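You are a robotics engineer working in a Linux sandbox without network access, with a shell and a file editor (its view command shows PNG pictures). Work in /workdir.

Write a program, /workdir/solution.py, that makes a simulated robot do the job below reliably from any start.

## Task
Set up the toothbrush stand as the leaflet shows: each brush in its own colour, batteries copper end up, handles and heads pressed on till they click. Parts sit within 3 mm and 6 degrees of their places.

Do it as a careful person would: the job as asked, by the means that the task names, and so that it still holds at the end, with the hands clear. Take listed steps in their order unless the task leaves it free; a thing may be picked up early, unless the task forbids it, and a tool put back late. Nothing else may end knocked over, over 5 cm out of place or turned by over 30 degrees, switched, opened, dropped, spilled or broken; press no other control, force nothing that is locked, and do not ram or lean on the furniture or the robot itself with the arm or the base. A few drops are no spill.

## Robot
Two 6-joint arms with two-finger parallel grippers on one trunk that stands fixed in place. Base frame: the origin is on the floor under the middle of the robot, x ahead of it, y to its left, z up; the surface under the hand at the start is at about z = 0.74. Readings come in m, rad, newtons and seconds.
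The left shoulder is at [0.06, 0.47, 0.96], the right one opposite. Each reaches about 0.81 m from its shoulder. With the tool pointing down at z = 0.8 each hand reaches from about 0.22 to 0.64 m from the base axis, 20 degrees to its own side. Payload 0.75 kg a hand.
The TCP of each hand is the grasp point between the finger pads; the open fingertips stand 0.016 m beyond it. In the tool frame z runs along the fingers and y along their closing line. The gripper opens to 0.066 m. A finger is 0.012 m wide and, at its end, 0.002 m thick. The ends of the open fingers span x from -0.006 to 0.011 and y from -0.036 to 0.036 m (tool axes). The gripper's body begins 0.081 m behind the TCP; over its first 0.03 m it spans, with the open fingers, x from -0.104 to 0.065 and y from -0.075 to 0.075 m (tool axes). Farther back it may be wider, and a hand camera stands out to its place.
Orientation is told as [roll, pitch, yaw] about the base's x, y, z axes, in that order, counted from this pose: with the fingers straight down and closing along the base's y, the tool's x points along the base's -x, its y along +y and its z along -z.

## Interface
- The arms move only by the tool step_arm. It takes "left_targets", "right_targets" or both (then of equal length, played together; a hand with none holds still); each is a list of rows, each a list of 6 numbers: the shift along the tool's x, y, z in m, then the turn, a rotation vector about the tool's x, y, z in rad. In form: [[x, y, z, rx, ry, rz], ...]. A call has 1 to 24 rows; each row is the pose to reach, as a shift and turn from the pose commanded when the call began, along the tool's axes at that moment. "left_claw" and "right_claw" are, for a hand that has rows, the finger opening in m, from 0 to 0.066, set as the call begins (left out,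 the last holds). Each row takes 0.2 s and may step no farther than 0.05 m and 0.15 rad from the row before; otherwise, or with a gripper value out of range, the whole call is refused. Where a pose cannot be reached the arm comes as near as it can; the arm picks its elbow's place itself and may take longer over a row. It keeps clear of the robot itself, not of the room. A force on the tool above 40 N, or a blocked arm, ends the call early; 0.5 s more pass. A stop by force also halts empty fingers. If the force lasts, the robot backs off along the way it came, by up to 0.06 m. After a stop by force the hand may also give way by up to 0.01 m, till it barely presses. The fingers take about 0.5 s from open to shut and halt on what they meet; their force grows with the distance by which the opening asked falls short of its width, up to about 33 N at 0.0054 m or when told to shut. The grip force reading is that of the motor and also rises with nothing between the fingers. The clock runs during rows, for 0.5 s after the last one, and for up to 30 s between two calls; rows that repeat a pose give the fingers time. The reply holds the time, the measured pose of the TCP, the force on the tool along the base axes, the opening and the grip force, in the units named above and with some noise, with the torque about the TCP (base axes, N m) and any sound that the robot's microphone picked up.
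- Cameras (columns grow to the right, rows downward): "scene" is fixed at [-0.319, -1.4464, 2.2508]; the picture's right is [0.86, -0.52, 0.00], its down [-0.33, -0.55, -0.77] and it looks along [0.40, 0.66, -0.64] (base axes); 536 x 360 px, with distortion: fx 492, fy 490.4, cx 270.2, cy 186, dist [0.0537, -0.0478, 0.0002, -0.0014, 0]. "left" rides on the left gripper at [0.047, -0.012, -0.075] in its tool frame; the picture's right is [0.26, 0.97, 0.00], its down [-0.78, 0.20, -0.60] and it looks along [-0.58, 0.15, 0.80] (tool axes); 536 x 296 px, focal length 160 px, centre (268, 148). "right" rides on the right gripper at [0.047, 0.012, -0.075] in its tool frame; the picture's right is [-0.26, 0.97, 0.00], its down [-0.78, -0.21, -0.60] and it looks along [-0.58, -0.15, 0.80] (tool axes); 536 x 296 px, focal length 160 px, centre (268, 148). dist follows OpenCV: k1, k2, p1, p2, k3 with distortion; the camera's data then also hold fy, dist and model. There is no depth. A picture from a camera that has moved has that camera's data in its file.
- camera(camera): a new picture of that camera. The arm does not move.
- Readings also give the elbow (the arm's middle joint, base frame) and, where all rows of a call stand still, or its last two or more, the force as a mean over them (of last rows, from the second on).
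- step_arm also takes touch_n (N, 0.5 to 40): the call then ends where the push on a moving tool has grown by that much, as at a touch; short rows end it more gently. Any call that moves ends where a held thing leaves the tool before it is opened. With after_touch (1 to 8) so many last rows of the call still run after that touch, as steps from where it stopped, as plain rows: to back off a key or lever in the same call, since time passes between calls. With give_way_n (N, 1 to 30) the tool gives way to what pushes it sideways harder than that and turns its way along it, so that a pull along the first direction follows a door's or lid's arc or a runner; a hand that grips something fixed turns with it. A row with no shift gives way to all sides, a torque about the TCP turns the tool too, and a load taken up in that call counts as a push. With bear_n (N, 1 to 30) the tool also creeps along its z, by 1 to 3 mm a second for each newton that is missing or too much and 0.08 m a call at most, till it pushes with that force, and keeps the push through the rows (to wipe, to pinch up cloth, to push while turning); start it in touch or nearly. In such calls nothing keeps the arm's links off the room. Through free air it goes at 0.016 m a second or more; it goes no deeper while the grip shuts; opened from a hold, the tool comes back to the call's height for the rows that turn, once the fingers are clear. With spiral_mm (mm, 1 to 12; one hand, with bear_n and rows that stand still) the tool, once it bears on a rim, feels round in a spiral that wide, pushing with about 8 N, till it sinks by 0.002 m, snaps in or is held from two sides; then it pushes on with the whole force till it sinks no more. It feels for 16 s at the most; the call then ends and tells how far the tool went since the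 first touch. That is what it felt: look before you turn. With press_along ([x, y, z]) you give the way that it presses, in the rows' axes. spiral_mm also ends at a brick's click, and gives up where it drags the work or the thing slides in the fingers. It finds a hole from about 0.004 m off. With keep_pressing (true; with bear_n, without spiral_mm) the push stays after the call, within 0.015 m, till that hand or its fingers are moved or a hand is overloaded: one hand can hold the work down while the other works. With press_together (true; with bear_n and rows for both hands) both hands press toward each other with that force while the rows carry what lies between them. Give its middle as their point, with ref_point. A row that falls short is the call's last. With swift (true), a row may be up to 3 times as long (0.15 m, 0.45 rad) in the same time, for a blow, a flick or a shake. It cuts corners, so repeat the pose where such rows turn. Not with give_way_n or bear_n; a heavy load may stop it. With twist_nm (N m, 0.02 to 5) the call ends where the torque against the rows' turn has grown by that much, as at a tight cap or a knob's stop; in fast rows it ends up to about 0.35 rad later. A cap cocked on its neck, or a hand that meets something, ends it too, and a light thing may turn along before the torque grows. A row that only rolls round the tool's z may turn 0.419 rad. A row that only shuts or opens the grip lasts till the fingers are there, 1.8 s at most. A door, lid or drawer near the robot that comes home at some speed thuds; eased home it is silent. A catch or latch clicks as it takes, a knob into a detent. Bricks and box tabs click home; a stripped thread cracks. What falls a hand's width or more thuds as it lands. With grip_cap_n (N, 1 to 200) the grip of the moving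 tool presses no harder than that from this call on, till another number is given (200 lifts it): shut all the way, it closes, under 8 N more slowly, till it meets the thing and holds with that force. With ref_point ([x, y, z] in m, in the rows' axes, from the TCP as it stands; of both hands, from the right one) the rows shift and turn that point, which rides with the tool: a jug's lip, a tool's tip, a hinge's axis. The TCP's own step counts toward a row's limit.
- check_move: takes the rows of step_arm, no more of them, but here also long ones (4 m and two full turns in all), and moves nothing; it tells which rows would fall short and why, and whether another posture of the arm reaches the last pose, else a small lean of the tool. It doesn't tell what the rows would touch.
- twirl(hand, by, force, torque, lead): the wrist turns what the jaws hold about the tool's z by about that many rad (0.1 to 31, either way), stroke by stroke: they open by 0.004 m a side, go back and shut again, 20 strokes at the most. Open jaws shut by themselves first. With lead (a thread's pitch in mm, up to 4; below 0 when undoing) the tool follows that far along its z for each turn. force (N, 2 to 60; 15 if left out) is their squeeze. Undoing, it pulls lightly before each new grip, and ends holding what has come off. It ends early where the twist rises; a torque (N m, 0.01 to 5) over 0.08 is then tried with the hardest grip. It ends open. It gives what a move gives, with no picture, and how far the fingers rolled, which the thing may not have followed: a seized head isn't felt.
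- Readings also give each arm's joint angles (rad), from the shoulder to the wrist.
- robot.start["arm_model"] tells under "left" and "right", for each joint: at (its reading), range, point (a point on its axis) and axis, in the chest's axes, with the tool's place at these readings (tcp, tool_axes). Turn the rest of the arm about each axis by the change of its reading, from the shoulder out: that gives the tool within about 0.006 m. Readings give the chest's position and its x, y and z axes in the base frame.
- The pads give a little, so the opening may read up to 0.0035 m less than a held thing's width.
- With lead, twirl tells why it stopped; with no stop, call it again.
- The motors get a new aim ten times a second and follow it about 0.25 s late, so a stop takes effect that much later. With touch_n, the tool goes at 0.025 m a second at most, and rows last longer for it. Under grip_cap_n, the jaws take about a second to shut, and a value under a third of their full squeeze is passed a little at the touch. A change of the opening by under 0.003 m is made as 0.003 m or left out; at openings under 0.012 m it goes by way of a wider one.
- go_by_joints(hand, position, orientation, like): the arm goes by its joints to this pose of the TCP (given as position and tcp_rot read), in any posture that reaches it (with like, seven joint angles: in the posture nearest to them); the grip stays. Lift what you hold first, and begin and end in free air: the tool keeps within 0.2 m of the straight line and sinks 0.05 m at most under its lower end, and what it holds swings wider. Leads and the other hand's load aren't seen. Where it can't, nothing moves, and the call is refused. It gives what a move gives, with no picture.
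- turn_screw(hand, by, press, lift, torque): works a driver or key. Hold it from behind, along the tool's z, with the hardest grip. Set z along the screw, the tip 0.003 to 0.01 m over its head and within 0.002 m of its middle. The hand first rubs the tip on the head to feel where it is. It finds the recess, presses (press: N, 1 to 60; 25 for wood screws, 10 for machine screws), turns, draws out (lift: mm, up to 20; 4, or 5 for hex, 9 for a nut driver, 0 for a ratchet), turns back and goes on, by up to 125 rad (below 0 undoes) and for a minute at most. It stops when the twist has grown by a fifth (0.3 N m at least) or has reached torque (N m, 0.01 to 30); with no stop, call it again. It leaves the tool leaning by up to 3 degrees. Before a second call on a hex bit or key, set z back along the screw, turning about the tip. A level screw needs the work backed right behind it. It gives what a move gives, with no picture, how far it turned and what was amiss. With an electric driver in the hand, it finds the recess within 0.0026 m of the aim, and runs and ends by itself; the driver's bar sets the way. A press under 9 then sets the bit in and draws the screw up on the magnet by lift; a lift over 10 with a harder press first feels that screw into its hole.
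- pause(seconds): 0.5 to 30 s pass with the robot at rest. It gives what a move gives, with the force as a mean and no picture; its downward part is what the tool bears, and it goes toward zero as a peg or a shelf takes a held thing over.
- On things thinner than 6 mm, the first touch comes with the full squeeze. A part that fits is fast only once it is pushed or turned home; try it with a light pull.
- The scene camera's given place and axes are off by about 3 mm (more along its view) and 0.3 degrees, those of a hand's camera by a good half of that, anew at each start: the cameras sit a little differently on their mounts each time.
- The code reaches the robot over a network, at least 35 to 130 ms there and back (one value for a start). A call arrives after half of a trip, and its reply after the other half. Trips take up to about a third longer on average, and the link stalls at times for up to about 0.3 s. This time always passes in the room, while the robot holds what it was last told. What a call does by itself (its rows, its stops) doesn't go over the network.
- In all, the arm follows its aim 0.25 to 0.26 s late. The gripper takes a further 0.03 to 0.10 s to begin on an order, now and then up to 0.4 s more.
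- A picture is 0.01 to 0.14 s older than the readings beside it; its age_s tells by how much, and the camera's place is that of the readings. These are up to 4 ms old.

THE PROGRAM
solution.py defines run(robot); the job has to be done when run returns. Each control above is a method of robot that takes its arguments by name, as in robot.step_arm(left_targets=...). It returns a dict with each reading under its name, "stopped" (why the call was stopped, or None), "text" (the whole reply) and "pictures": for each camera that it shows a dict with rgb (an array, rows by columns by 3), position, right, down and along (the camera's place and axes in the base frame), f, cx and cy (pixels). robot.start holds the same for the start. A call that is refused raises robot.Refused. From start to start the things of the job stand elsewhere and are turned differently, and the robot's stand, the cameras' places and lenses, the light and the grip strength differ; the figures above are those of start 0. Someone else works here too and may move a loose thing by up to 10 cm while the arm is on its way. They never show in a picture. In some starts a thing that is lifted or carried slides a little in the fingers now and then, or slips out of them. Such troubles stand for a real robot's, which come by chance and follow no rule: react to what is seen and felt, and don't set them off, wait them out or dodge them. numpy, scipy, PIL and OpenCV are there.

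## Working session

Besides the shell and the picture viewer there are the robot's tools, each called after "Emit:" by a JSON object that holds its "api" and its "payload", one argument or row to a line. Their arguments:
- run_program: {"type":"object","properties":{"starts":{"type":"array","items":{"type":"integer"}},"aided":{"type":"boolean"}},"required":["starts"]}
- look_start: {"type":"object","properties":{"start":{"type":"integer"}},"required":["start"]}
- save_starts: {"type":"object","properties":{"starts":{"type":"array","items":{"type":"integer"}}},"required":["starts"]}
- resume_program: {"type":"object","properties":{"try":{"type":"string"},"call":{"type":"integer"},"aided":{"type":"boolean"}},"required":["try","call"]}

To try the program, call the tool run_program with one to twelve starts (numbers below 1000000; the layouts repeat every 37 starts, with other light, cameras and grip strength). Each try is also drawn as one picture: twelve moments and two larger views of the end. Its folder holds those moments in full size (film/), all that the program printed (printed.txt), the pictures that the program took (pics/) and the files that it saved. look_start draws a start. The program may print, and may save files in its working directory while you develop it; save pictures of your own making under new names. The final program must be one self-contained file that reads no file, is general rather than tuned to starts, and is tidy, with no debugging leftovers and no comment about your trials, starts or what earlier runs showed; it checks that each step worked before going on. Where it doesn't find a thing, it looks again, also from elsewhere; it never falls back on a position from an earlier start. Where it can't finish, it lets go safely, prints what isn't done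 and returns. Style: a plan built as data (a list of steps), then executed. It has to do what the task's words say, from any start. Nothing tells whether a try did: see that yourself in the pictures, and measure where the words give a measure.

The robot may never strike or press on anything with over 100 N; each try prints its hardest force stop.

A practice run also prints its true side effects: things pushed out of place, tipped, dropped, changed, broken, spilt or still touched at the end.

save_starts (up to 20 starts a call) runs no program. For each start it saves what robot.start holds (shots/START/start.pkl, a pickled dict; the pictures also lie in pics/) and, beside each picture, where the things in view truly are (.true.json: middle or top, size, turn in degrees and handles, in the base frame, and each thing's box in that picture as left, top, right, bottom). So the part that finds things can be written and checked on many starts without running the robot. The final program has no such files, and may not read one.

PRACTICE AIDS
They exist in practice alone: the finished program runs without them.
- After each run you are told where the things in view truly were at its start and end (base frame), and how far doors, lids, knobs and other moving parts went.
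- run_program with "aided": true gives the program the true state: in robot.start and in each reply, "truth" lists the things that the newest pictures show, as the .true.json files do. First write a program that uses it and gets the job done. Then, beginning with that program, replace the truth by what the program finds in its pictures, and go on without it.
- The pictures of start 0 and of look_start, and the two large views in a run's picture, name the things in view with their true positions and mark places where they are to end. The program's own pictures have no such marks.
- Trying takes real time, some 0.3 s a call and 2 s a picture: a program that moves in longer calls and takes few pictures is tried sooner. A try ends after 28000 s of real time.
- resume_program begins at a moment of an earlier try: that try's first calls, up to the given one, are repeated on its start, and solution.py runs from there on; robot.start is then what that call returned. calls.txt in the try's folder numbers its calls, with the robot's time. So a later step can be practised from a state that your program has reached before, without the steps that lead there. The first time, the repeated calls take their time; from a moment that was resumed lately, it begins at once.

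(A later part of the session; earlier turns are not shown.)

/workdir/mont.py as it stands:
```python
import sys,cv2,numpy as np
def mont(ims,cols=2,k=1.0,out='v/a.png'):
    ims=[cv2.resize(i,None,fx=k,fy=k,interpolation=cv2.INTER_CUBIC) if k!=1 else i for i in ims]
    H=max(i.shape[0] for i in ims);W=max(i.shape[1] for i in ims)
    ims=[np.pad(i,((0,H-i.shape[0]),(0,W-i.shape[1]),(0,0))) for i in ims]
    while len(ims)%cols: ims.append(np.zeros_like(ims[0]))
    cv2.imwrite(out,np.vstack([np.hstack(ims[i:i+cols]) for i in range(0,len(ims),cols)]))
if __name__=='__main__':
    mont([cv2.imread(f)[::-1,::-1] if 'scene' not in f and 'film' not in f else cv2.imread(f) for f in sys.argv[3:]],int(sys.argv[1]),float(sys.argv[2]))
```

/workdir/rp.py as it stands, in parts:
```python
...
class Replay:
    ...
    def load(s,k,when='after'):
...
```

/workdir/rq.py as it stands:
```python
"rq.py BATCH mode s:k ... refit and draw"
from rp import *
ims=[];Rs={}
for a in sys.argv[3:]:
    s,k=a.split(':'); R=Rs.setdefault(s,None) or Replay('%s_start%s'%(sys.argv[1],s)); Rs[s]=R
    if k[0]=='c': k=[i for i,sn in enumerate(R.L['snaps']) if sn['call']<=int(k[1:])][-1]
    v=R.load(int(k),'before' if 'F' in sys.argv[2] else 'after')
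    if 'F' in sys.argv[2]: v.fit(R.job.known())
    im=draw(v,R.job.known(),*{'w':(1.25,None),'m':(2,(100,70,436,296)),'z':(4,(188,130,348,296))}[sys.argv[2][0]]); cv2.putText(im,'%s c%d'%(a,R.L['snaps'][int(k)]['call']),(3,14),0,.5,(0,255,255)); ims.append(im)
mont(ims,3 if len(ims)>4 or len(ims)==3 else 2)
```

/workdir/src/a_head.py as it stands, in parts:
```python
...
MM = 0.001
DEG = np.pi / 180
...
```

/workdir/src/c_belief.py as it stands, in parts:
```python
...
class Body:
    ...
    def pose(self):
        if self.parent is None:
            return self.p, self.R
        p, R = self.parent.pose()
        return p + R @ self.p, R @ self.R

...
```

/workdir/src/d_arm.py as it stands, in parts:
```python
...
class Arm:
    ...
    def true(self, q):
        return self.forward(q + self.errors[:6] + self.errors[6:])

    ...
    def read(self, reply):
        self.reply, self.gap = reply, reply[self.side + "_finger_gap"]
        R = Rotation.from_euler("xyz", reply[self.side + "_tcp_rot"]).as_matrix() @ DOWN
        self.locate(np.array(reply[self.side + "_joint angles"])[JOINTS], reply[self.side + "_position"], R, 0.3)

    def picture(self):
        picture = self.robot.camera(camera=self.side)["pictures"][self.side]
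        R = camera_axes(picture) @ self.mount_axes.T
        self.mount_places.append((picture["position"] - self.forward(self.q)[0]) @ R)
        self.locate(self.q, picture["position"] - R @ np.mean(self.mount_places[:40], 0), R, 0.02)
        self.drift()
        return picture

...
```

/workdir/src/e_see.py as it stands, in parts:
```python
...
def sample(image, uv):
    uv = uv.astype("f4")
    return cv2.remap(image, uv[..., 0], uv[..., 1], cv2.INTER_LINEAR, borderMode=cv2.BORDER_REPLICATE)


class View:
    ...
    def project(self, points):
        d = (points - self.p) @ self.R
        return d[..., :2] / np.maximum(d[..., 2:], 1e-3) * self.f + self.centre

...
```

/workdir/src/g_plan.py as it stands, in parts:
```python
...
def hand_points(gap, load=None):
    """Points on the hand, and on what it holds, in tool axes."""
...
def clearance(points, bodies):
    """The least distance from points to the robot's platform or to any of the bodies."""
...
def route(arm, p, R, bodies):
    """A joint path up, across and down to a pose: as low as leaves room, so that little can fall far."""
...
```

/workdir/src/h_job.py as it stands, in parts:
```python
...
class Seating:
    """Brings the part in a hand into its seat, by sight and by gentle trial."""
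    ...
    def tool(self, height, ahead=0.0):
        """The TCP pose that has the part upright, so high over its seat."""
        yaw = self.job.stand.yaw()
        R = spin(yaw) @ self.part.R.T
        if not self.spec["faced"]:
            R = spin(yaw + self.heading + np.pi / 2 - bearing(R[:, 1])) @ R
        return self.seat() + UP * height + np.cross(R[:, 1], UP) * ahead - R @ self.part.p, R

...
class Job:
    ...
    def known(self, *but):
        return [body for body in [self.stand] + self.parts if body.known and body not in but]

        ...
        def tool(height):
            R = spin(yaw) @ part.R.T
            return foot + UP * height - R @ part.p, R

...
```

```bash
cd /workdir; python3 rq.py 020 w 3:c464 3:c467 7:c507 7:c510; python3 - <<'E'
from rp import *
R=Replay('020_start3'); R.load([i for i,sn in enumerate(R.L['snaps']) if sn['call']<=464][-1]); job=R.job; arm=job.arms['right']; part=arm.held
job.seated={('handle',p.colour):p for p in job.parts if p.kind=='handle'}
S=Seating(job,arm,'blue',0); path=route(arm,*S.tool(.0535,.01),job.known(part)); pts=hand_points(arm.gap,part)
for q in path:
    p,A,_=arm.true(q); c=[(round(clearance(p+pts@A.T,[b])*1e3),b.name) for b in job.known(part)]; print(p.round(3),q.round(2),min(c))
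print(open(R.dir+'/calls.txt').read().split('\n')[463:467])
E
```

```text
[ 0.442 -0.373  0.82 ] [0.24 0.34 1.99 0.03 0.76 0.23] (32, 'pink head')
[ 0.442 -0.373  0.84 ] [0.24 0.3  1.97 0.03 0.82 0.23] (36, 'pink head')
[ 0.442 -0.373  0.86 ] [0.24 0.26 1.95 0.03 0.88 0.23] (39, 'pink head')
[ 0.443 -0.372  0.86 ] [0.24 0.26 1.95 0.03 0.88 0.23] (38, 'pink head')
[ 0.445 -0.367  0.861] [0.25 0.27 1.93 0.03 0.89 0.24] (35, 'pink head')
[ 0.448 -0.36   0.863] [0.27 0.28 1.91 0.03 0.9  0.25] (29, 'pink head')
[ 0.452 -0.35   0.865] [0.29 0.29 1.88 0.03 0.92 0.27] (22, 'pink head')
[ 0.457 -0.336  0.868] [0.32 0.31 1.84 0.03 0.94 0.29] (23, 'pink head')
[ 0.461 -0.32   0.872] [0.35 0.33 1.79 0.03 0.97 0.31] (26, 'pink head')
[ 0.465 -0.3    0.876] [0.39 0.36 1.73 0.02 1.   0.34] (30, 'pink head')
[ 0.468 -0.278  0.881] [0.43 0.39 1.67 0.02 1.04 0.37] (35, 'green head')
[ 0.47  -0.254  0.885] [0.48 0.42 1.6  0.02 1.08 0.4 ] (40, 'green head')
[ 0.47  -0.227  0.891] [0.53 0.45 1.53 0.02 1.12 0.44] (45, 'green head')
[ 0.467 -0.199  0.896] [0.58 0.48 1.45 0.01 1.16 0.48] (51, 'green head')
[ 0.462 -0.17   0.902] [0.64 0.52 1.37 0.01 1.21 0.52] (56, 'yellow head')
[ 0.454 -0.141  0.907] [0.69 0.55 1.29 0.01 1.25 0.56] (54, 'beaker')
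[ 0.443 -0.112  0.913] [0.75 0.59 1.21 0.   1.3  0.6 ] (53, 'beaker')
[ 0.43  -0.085  0.918] [0.81 0.63 1.13 0.   1.35 0.64] (59, 'beaker')
[ 0.414 -0.059  0.923] [ 0.86  0.66  1.05 -0.    1.39  0.68] (46, 'tube')
[ 0.397 -0.034  0.928] [ 0.91  0.7   0.98 -0.01  1.44  0.72] (26, 'tube')
[ 0.379 -0.013  0.932] [ 0.96  0.73  0.9  -0.01  1.48  0.75] (29, 'tube')
[0.36  0.006 0.936] [ 1.01  0.76  0.83 -0.01  1.52  0.79] (33, 'tube')
[0.342 0.023 0.939] [ 1.05  0.79  0.77 -0.01  1.55  0.82] (36, 'tube')
[0.325 0.036 0.942] [ 1.09  0.81  0.72 -0.02  1.58  0.84] (37, 'pink handle')
[0.309 0.047 0.944] [ 1.13  0.83  0.67 -0.02  1.61  0.87] (33, 'blue handle')
[0.296 0.056 0.946] [ 1.16  0.85  0.63 -0.02  1.63  0.89] (32, 'blue handle')
[0.285 0.062 0.948] [ 1.18  0.87  0.59 -0.02  1.65  0.9 ] (33, 'blue handle')
[0.276 0.067 0.949] [ 1.19  0.88  0.57 -0.02  1.67  0.92] (34, 'blue handle')
[0.271 0.069 0.95 ] [ 1.2   0.88  0.56 -0.02  1.67  0.92] (35, 'blue handle')
[0.27 0.07 0.95] [ 1.21  0.88  0.55 -0.02  1.68  0.93] (35, 'blue handle')
['464 753.3 s camera', '465 759.3 s step_arm', '466 761.3 s step_arm', '467 761.4 s camera']
```

View /workdir/v/a.png

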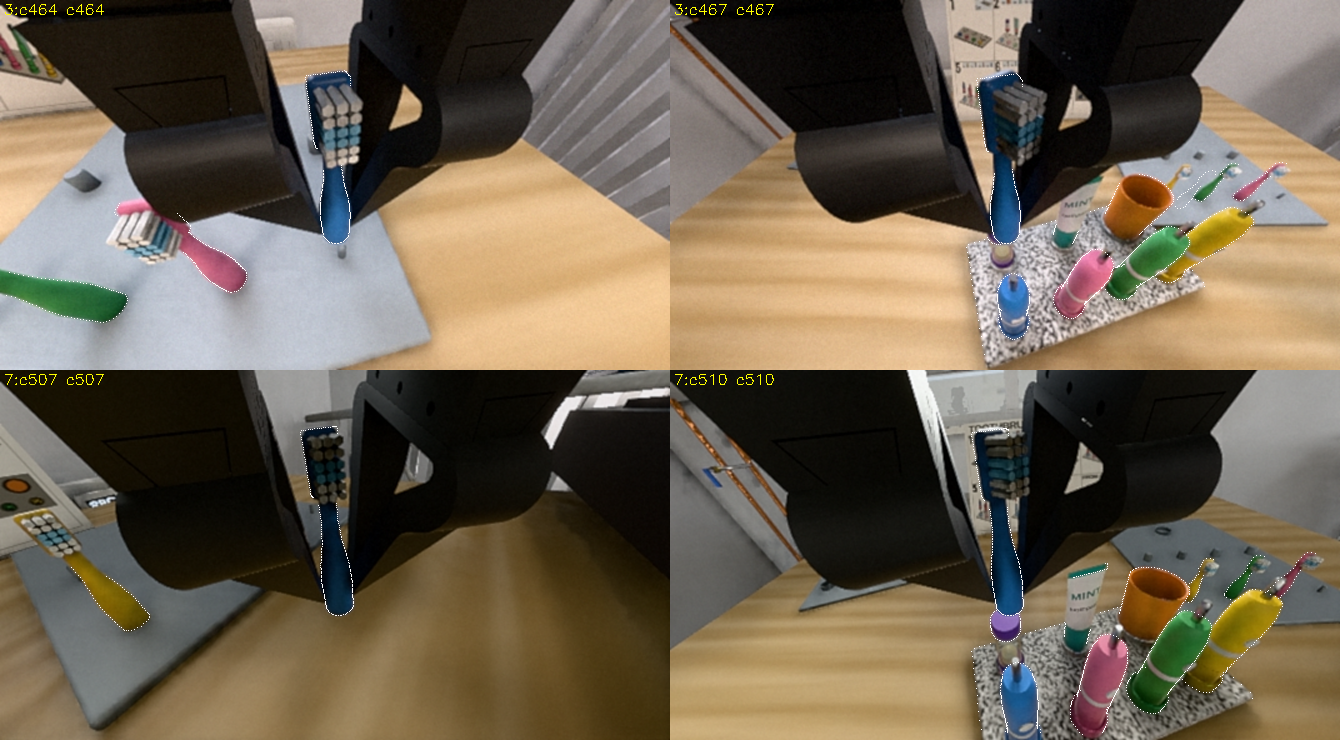

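```bash
cd /workdir; python3 - <<'E'
from rp import *
R=Replay('020_start7')
for i,(n,k,x) in enumerate(R.L['calls'],1):
    if 344<=i<=349 and n=='step_arm': print(i,x['left_position'],x['left_tcp_rot'],x['left_contact_force'],x['left_finger_gap'],[(t['centre'],t['yaw'],t['tilt']) for t in x.get('truth',[]) if 'stand' in t['name']])
rows={'head':[],'handle':[],'tube':[]}
for s in (1,3,6,7,10,11,12):
    R=Replay('020_start%d'%s); N=R.L['notes']; seen={}
    for n in N:
        w=n.split()
        if w[1]=='==': kind=w[3] if len(w)>3 else ''; cnt=0; col=w[-1]
        if w[1]=='held' and kind in rows:
            cnt+=1
            if cnt==2 and (col in(('blue','yellow'),('blue','pink'),('green','yellow'))[s%3] or kind=='tube' or (s,col,kind)==(7,'blue','head')):
                v=R.load([i for i,sn in enumerate(R.L['snaps']) if sn['call']<=int(w[0])][-1]); p,A=v.arm.held.pose()
                if kind=='head': y,z=np.meshgrid(np.linspace(10,-10,120),np.linspace(80,50,180)); P=np.stack([-11.3+0*y,y,z],-1)
                elif kind=='handle': a,z=np.meshgrid(np.linspace(-60,60,120)*DEG,np.linspace(70,10,180)); P=np.stack([-12.3*np.cos(a),-12.3*np.sin(a),z],-1)
                else: y,z=np.meshgrid(np.linspace(20,-20,120),np.linspace(125,35,180)); P=np.stack([-np.interp(z,[50,120],[12.5,1.5]),y,z],-1)
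                rows[kind].append(sample(v.picture['rgb'],v.project(p+P*MM@A.T))[...,::-1])
im=np.vstack([np.hstack((r+[r[0]*0]*16)[:15]+[np.mean(r,0).astype('u1')]) for r in rows.values()])
cv2.imwrite('v/a.png',im); print(im.shape)
E
```

```text
344 [0.2808, -0.0095, 0.7803] [-0.018, -0.3, -0.092] [1.4, -4.0, 4.2] 0.0456 [([0.318, 0.041, 0.755], -82.0, 0)]
346 [0.2808, -0.009, 0.7798] [-0.017, -0.302, -0.094] [0.7, -2.9, 0.4] 0.0316 [([0.318, 0.041, 0.755], -82.0, 0)]
347 [0.2947, -0.0565, 0.7782] [-0.018, -0.302, -0.086] [3.7, -10.0, 0.4] 0.0308 [([0.327, -0.003, 0.755], -75.0, 0)]
348 [0.2945, -0.055, 0.778] [-0.011, -0.3, -0.087] [-0.4, 3.0, -0.4] 0.046 [([0.327, -0.003, 0.755], -75.0, 0)]
349 [0.2944, -0.052, 0.8527] [0.009, -0.297, -0.089] [0.1, 1.5, -7.3] 0.046 [([0.327, -0.003, 0.755], -75.0, 0)]
(540, 1920, 3)
```

View /workdir/v/a.png

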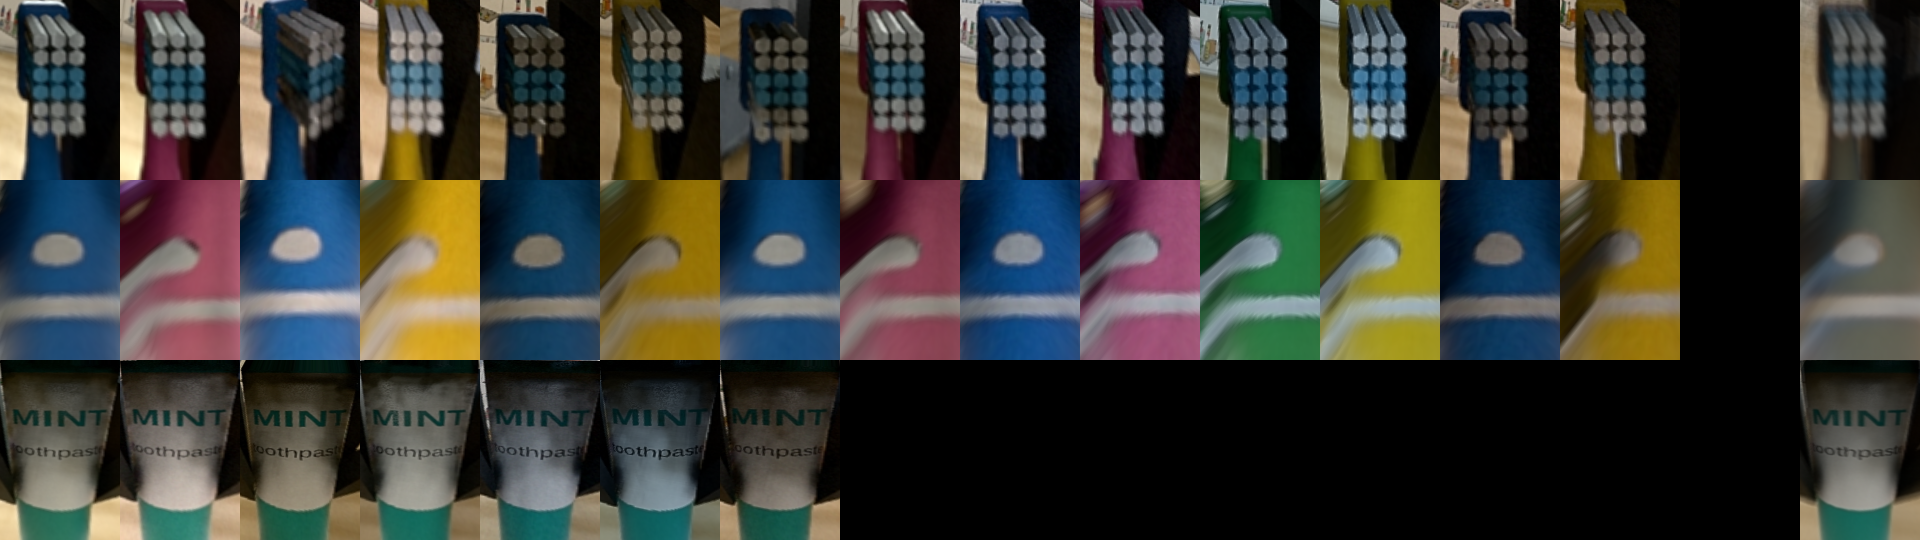

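```bash
cd /workdir; ls; wc -l src/*.py dev.py build.sh; cat build.sh
```

```text
b1.py
build.sh
c1.py
c2.py
dev.py
e1.py
ed.py
h1.py
j.py
k1.py
kin0.py
m1.py
mont.py
n.sh
old
p1.py
p2.py
pics
rp.py
rq.py
runs
s1.py
s2.py
shots
solution.py
src
start0
t1.py
t2.py
t3.py
t4.py
topview.py
tr.py
up.py
v
x_run.py
   50 src/a_head.py
   98 src/b_shapes.py
   96 src/c_belief.py
  210 src/d_arm.py
  204 src/e_see.py
  124 src/f_find.py
  100 src/g_plan.py
  508 src/h_job.py
   72 dev.py
    5 build.sh
 1467 total
#!/bin/bash
# ./build.sh final | ./build.sh [RESUME] [STOP_AT] [ONLY]
cd /workdir
if [ "$1" = final ]; then cat src/*.py | grep -v '  #D$' > solution.py; else cat src/*.py dev.py > solution.py; echo "RESUME, STOP_AT, ONLY = ${1:-None}, ${2:-None}, ${3:-None}" >> solution.py; fi
python3 -c "import ast;ast.parse(open('solution.py').read())" && wc -l solution.py
```

```bash
cd /workdir; cat src/a_head.py src/b_shapes.py src/c_belief.py
```

```text
import cv2
import numpy as np
from scipy.spatial.transform import Rotation

MM = 0.001
DEG = np.pi / 180
UP = np.array([0.0, 0.0, 1.0])
FLAT = np.array([1.0, 1.0, 0.0])
PAD = np.array([4, 0, 6]) * MM  # the middle of the pads' ends, in tool axes


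class Trouble(Exception):
    """A step did not work."""


def turn(vector):
    return cv2.Rodrigues(np.asarray(vector, float))[0]


def turn_of(R):
    return Rotation.from_matrix(R).as_rotvec()


def spin(angle):
    return turn(UP * angle)


def unit(v):
    return v / (np.linalg.norm(v, axis=-1, keepdims=True) + 1e-12)


def norm(v):
    return float(np.linalg.norm(v))


def wrap(angle):
    return (angle + np.pi) % (2 * np.pi) - np.pi


def bearing(v):
    return float(np.arctan2(v[1], v[0]))


def skew(v):
    return np.array([[0, -v[2], v[1]], [v[2], 0, -v[0]], [-v[1], v[0], 0]])


def spread(shift, angle):
    """Six standard deviations from shifts in mm and turns in degrees."""
    return np.r_[np.broadcast_to(shift, 3) * MM, np.broadcast_to(angle, 3) * DEG]


# ---------------------------------------------------------------- shapes (given in mm)

class Lathe:
    """A turned piece of one colour: radius against height."""

    def __init__(self, colour, profile, at=(0, 0, 0)):
        self.colour, self.profile, self.at = colour, np.array(profile) * MM, np.array(at) * MM
        a = np.linspace(0, 2 * np.pi, 24, endpoint=False)
        rings = [self.at + np.c_[r * np.cos(a), r * np.sin(a), z + 0 * a] for r, z in self.profile]
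        self.hulls = np.array([np.vstack(pair) for pair in zip(rings, rings[1:])])
        self.middle = self.hulls.mean((0, 1))

    def radius(self, z):
        return np.interp(z, self.profile[:, 1], self.profile[:, 0])

    def outline(self, eye, step):
        """Points of the outline as seen from `eye`, and their outward normals."""
        eye = eye - self.at
        far, toward = np.hypot(*eye[:2]), bearing(eye)
        P = np.vstack([[0, self.profile[0, 1]], self.profile, [0, self.profile[-1, 1]]])
        runs = np.diff(P, axis=0)
        faces = unit(np.c_[runs[:, 1], -runs[:, 0]])
        rows = []
        for start, run, n in zip(P, runs, faces):
            cosine = (start[0] + n[1] / n[0] * (start[1] - eye[2])) / far if n[0] > 1e-3 else 1
            if abs(cosine) < 1:
                k = max(1, round(norm(run) / step))
                along = start + np.outer((np.arange(k) + 0.5) / k, run)
                for a in toward + np.arccos(cosine), toward - np.arccos(cosine):
                    rows.append(np.c_[along, np.tile([*n, a], (k, 1))])
        for (r, z), m, n in zip(P[1:], faces, faces[1:]):
            if m[0] * n[1] > m[1] * n[0]:
                a = np.linspace(0, 2 * np.pi, max(8, int(2 * np.pi * r / step)), endpoint=False)
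                sight = np.c_[far * np.cos(a - toward) - r, eye[2] - z + 0 * a]
                normal = unit(np.outer(abs(sight @ n), m) + np.outer(abs(sight @ m), n))
                rows.append(np.c_[r + 0 * a, z + 0 * a, normal, a][(sight @ m) * (sight @ n) < 0])
        r, z, nr, nz, a = np.vstack(rows).T
        return np.c_[r * np.cos(a), r * np.sin(a), z] + self.at, np.c_[nr * np.cos(a), nr * np.sin(a), nz]


class Block:
    """A convex stack of rectangles of one colour: half depth, half width and height of each."""

    def __init__(self, colour, levels, at=(0, 0, 0)):
        self.colour, self.at = colour, np.array(at) * MM
        corners = [(i * x, j * y, z) for x, y, z in levels for i in (1, -1) for j in (1, -1)]
        self.hulls = np.array([corners]) * MM + self.at
        self.middle = self.hulls.mean((0, 1))

    def radius(self, z):
        return 0 * z + 0.8 * self.hulls[..., 1].max()

    def outline(self, eye, step):
        corners = self.hulls[0]
        rays, ahead = corners - eye, unit(self.middle - eye)
        across = unit(np.cross(ahead, [0.3, 0.5, 0.8]))
        flat = np.c_[rays @ across, rays @ np.cross(ahead, across)] / (rays @ ahead)[:, None]
        order = cv2.convexHull((flat * 1e3).astype("f4"), returnPoints=False)[:, 0]
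        points, normals = [], []
        for i, j in zip(order, np.roll(order, 1)):
            k = max(1, int(norm(corners[i] - corners[j]) / step))
            n = unit(np.cross(rays[i], rays[j]))
            points.append(corners[i] + np.outer((np.arange(k) + 0.5) / k, corners[j] - corners[i]))
            normals.append(np.tile(-np.sign(n @ ahead) * n, (k, 1)))
        return np.vstack(points), np.vstack(normals)


# ---------------------------------------------------------------- the kit

TABLE, TRAY, SLAB = 0.74, 8 * MM, 16 * MM
RINGS = {"blue": (-38, 97.5), "pink": (-38, 32.5), "green": (-38, -32.5), "yellow": (-38, -97.5)}
REAR_RINGS = {"timer": (32, 90), "tube": (32, 5), "beaker": (32, -88)}
SIZES = {"timer": (85, 15), "tube": (125, 14), "beaker": (81, 28), "cup": (43, 12.5), "battery": (50, 7),
         "handle": (104, 12.5), "head": (75, 7)}  # height and radius


def pieces_of(kind, colour):
    """What a thing looks like. Its origin is under its middle and its front faces -x.

    Plain pieces only hide what is behind them.
    """
    return {
        "stand": [Block("grey", [(68, 135, 5), (68, 135, 13.5), (65.5, 132.5, 16)])]
        + [Lathe(c, [(15.8, 16), (15.8, 31)], (*at, 0)) for c, at in RINGS.items()],
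        "timer": [Lathe("purple", [(15, 0), (15, 12.5)]), Lathe("plain", [(13.5, 12.5), (13.5, 72)]),
                  Lathe("purple", [(15, 72), (15, 85)])],
        "tube": [Lathe("teal", [(12.4, 0), (13.4, 1.5), (13.9, 40), (14, 50.7)]), Lathe("white", [(13.9, 50.7), (14, 52.5)]),
                 Lathe("plain", [(14.2, 52.5), (14.6, 75)]), Block("teal", [(1.5, 20.5, 119), (1, 20.5, 125)])],
        "beaker": [Lathe("orange", [(24, 0), (28.1, 81)])],
        "cup": [Lathe(colour, [(12, 0), (12.4, 33), (9.8, 33), (9.8, 43)])],
        "battery": [Lathe("black", [(7, 0), (7, 33.8)]), Lathe("copper", [(7, 33.8), (7, 49)])],
        "handle": [Lathe(colour, [(12.2, 0), (12.3, 54), (11.5, 72), (9.1, 85.5)])],
        "head": [Lathe(colour, [(6.8, 0), (6.9, 16), (6, 26), (4.1, 36), (3.1, 46), (3.2, 55)]),
                 Block(colour, [(2.2, 5.1, 56), (2.2, 5.1, 75)]),
                 Block("plain", [(4.5, 4.6, 56.5), (4.5, 4.6, 73)], (-6.8, 0, 0))],
    }[kind]


# ---------------------------------------------------------------- what is known, and how well

class Belief:
    """One Kalman filter over the arms' errors, the cameras' mounts and the poses of all things."""

    def __init__(self):
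        self.members, self.cov = [], np.zeros((0, 0))

    def add(self, member, sigma):
        member.slots = slice(len(self.cov), len(self.cov) + len(sigma))
        self.members.append(member)
        self.cov = np.pad(self.cov, (0, len(sigma)))
        self.cov[member.slots, member.slots] = np.diag(np.square(sigma))

    def shift(self, step):
        for member in self.members:
            member.shift(step[member.slots])

    def observe(self, H, miss, sigma):
        gain = self.cov @ H.T @ np.linalg.inv(H @ self.cov @ H.T + np.diag(np.square(sigma)))
        self.shift(gain @ miss)
        self.cov = self.cov - gain @ H @ self.cov

    def save(self):
        return self.cov.copy(), [member.state() for member in self.members]

    def restore(self, saved):
        self.cov = saved[0].copy()
        for member, state in zip(self.members, saved[1]):
            member.__dict__.update(state)


class Body:
    """A rigid thing whose pose is kept relative to its parent: a hand, the stand or the room."""

    def __init__(self, belief, kind, colour=None):
        self.belief, self.kind, self.colour = belief, kind, colour
        self.name = "%s %s" % (colour, kind) if colour else kind
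        self.pieces = pieces_of(kind, colour) if kind != "camera" else []
        self.parent, self.p, self.R, self.known = None, np.zeros(3), np.eye(3), False
        self.match, self.shown, self.sunk = 0.0, 0, -1.0  # how well and how much it showed; its hidden depth
        self.height, self.radius = np.array(SIZES.get(kind, (0, 0))) * MM
        belief.add(self, spread(1, 1))

    def pose(self):
        if self.parent is None:
            return self.p, self.R
        p, R = self.parent.pose()
        return p + R @ self.p, R @ self.R

    def yaw(self):
        return bearing(self.pose()[1][:, 0])

    def twist(self):
        """How the filter's numbers move this body, as a twist about the room's origin."""
        if self.parent is None:
            J, R = np.zeros((6, len(self.belief.cov))), np.eye(3)
        else:
            J, R = self.parent.twist(), self.parent.pose()[1]
        J[:, self.slots] = np.block([[R, skew(self.pose()[0]) @ R], [0 * R, R]])
        return J

    def shift(self, step):
        self.p, self.R = self.p + step[:3], turn(step[3:]) @ self.R

    def state(self):
        return {key: getattr(self, key) for key in ("parent", "p", "R", "known")}

    def put(self, p, R, sigma, parent=None, pivot=None):
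        """Start afresh from a pose in the room."""
        origin, axes = (np.zeros(3), np.eye(3)) if parent is None else parent.pose()
        self.parent, self.p, self.R, self.known = parent, (p - origin) @ axes, axes.T @ R, True
        self.belief.cov[self.slots] = self.belief.cov[:, self.slots] = 0
        self.blur(sigma, pivot)

    def lose(self):
        """It is not where it was; that place is kept as a hint."""
        (self.p, self.R), self.parent, self.known, self.sunk = self.pose(), None, False, -1.0

    def blur(self, sigma, pivot=None):
        """It may have moved by about `sigma`, turning about `pivot` (in its parent's frame)."""
        T = np.eye(6)
        if pivot is not None:
            T[:3, 3:] = skew(pivot - self.p)
        self.belief.cov[self.slots, self.slots] += T @ np.diag(np.square(sigma) + 1e-10) @ T.T

    def loosen(self, amount):
        """It may have been nudged: in the fingers, in its socket or on the table."""
        if self.parent is None:
            self.blur(amount * spread([1, 1, 0], [0, 0, 0.5]))
        elif isinstance(self.parent, Body):
            self.blur(amount * spread(0.3, 0.3))
        else:
            self.blur(amount * spread([0.4, 0.1, 0.4], [0.6, 1.5, 0.5]), PAD)
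```

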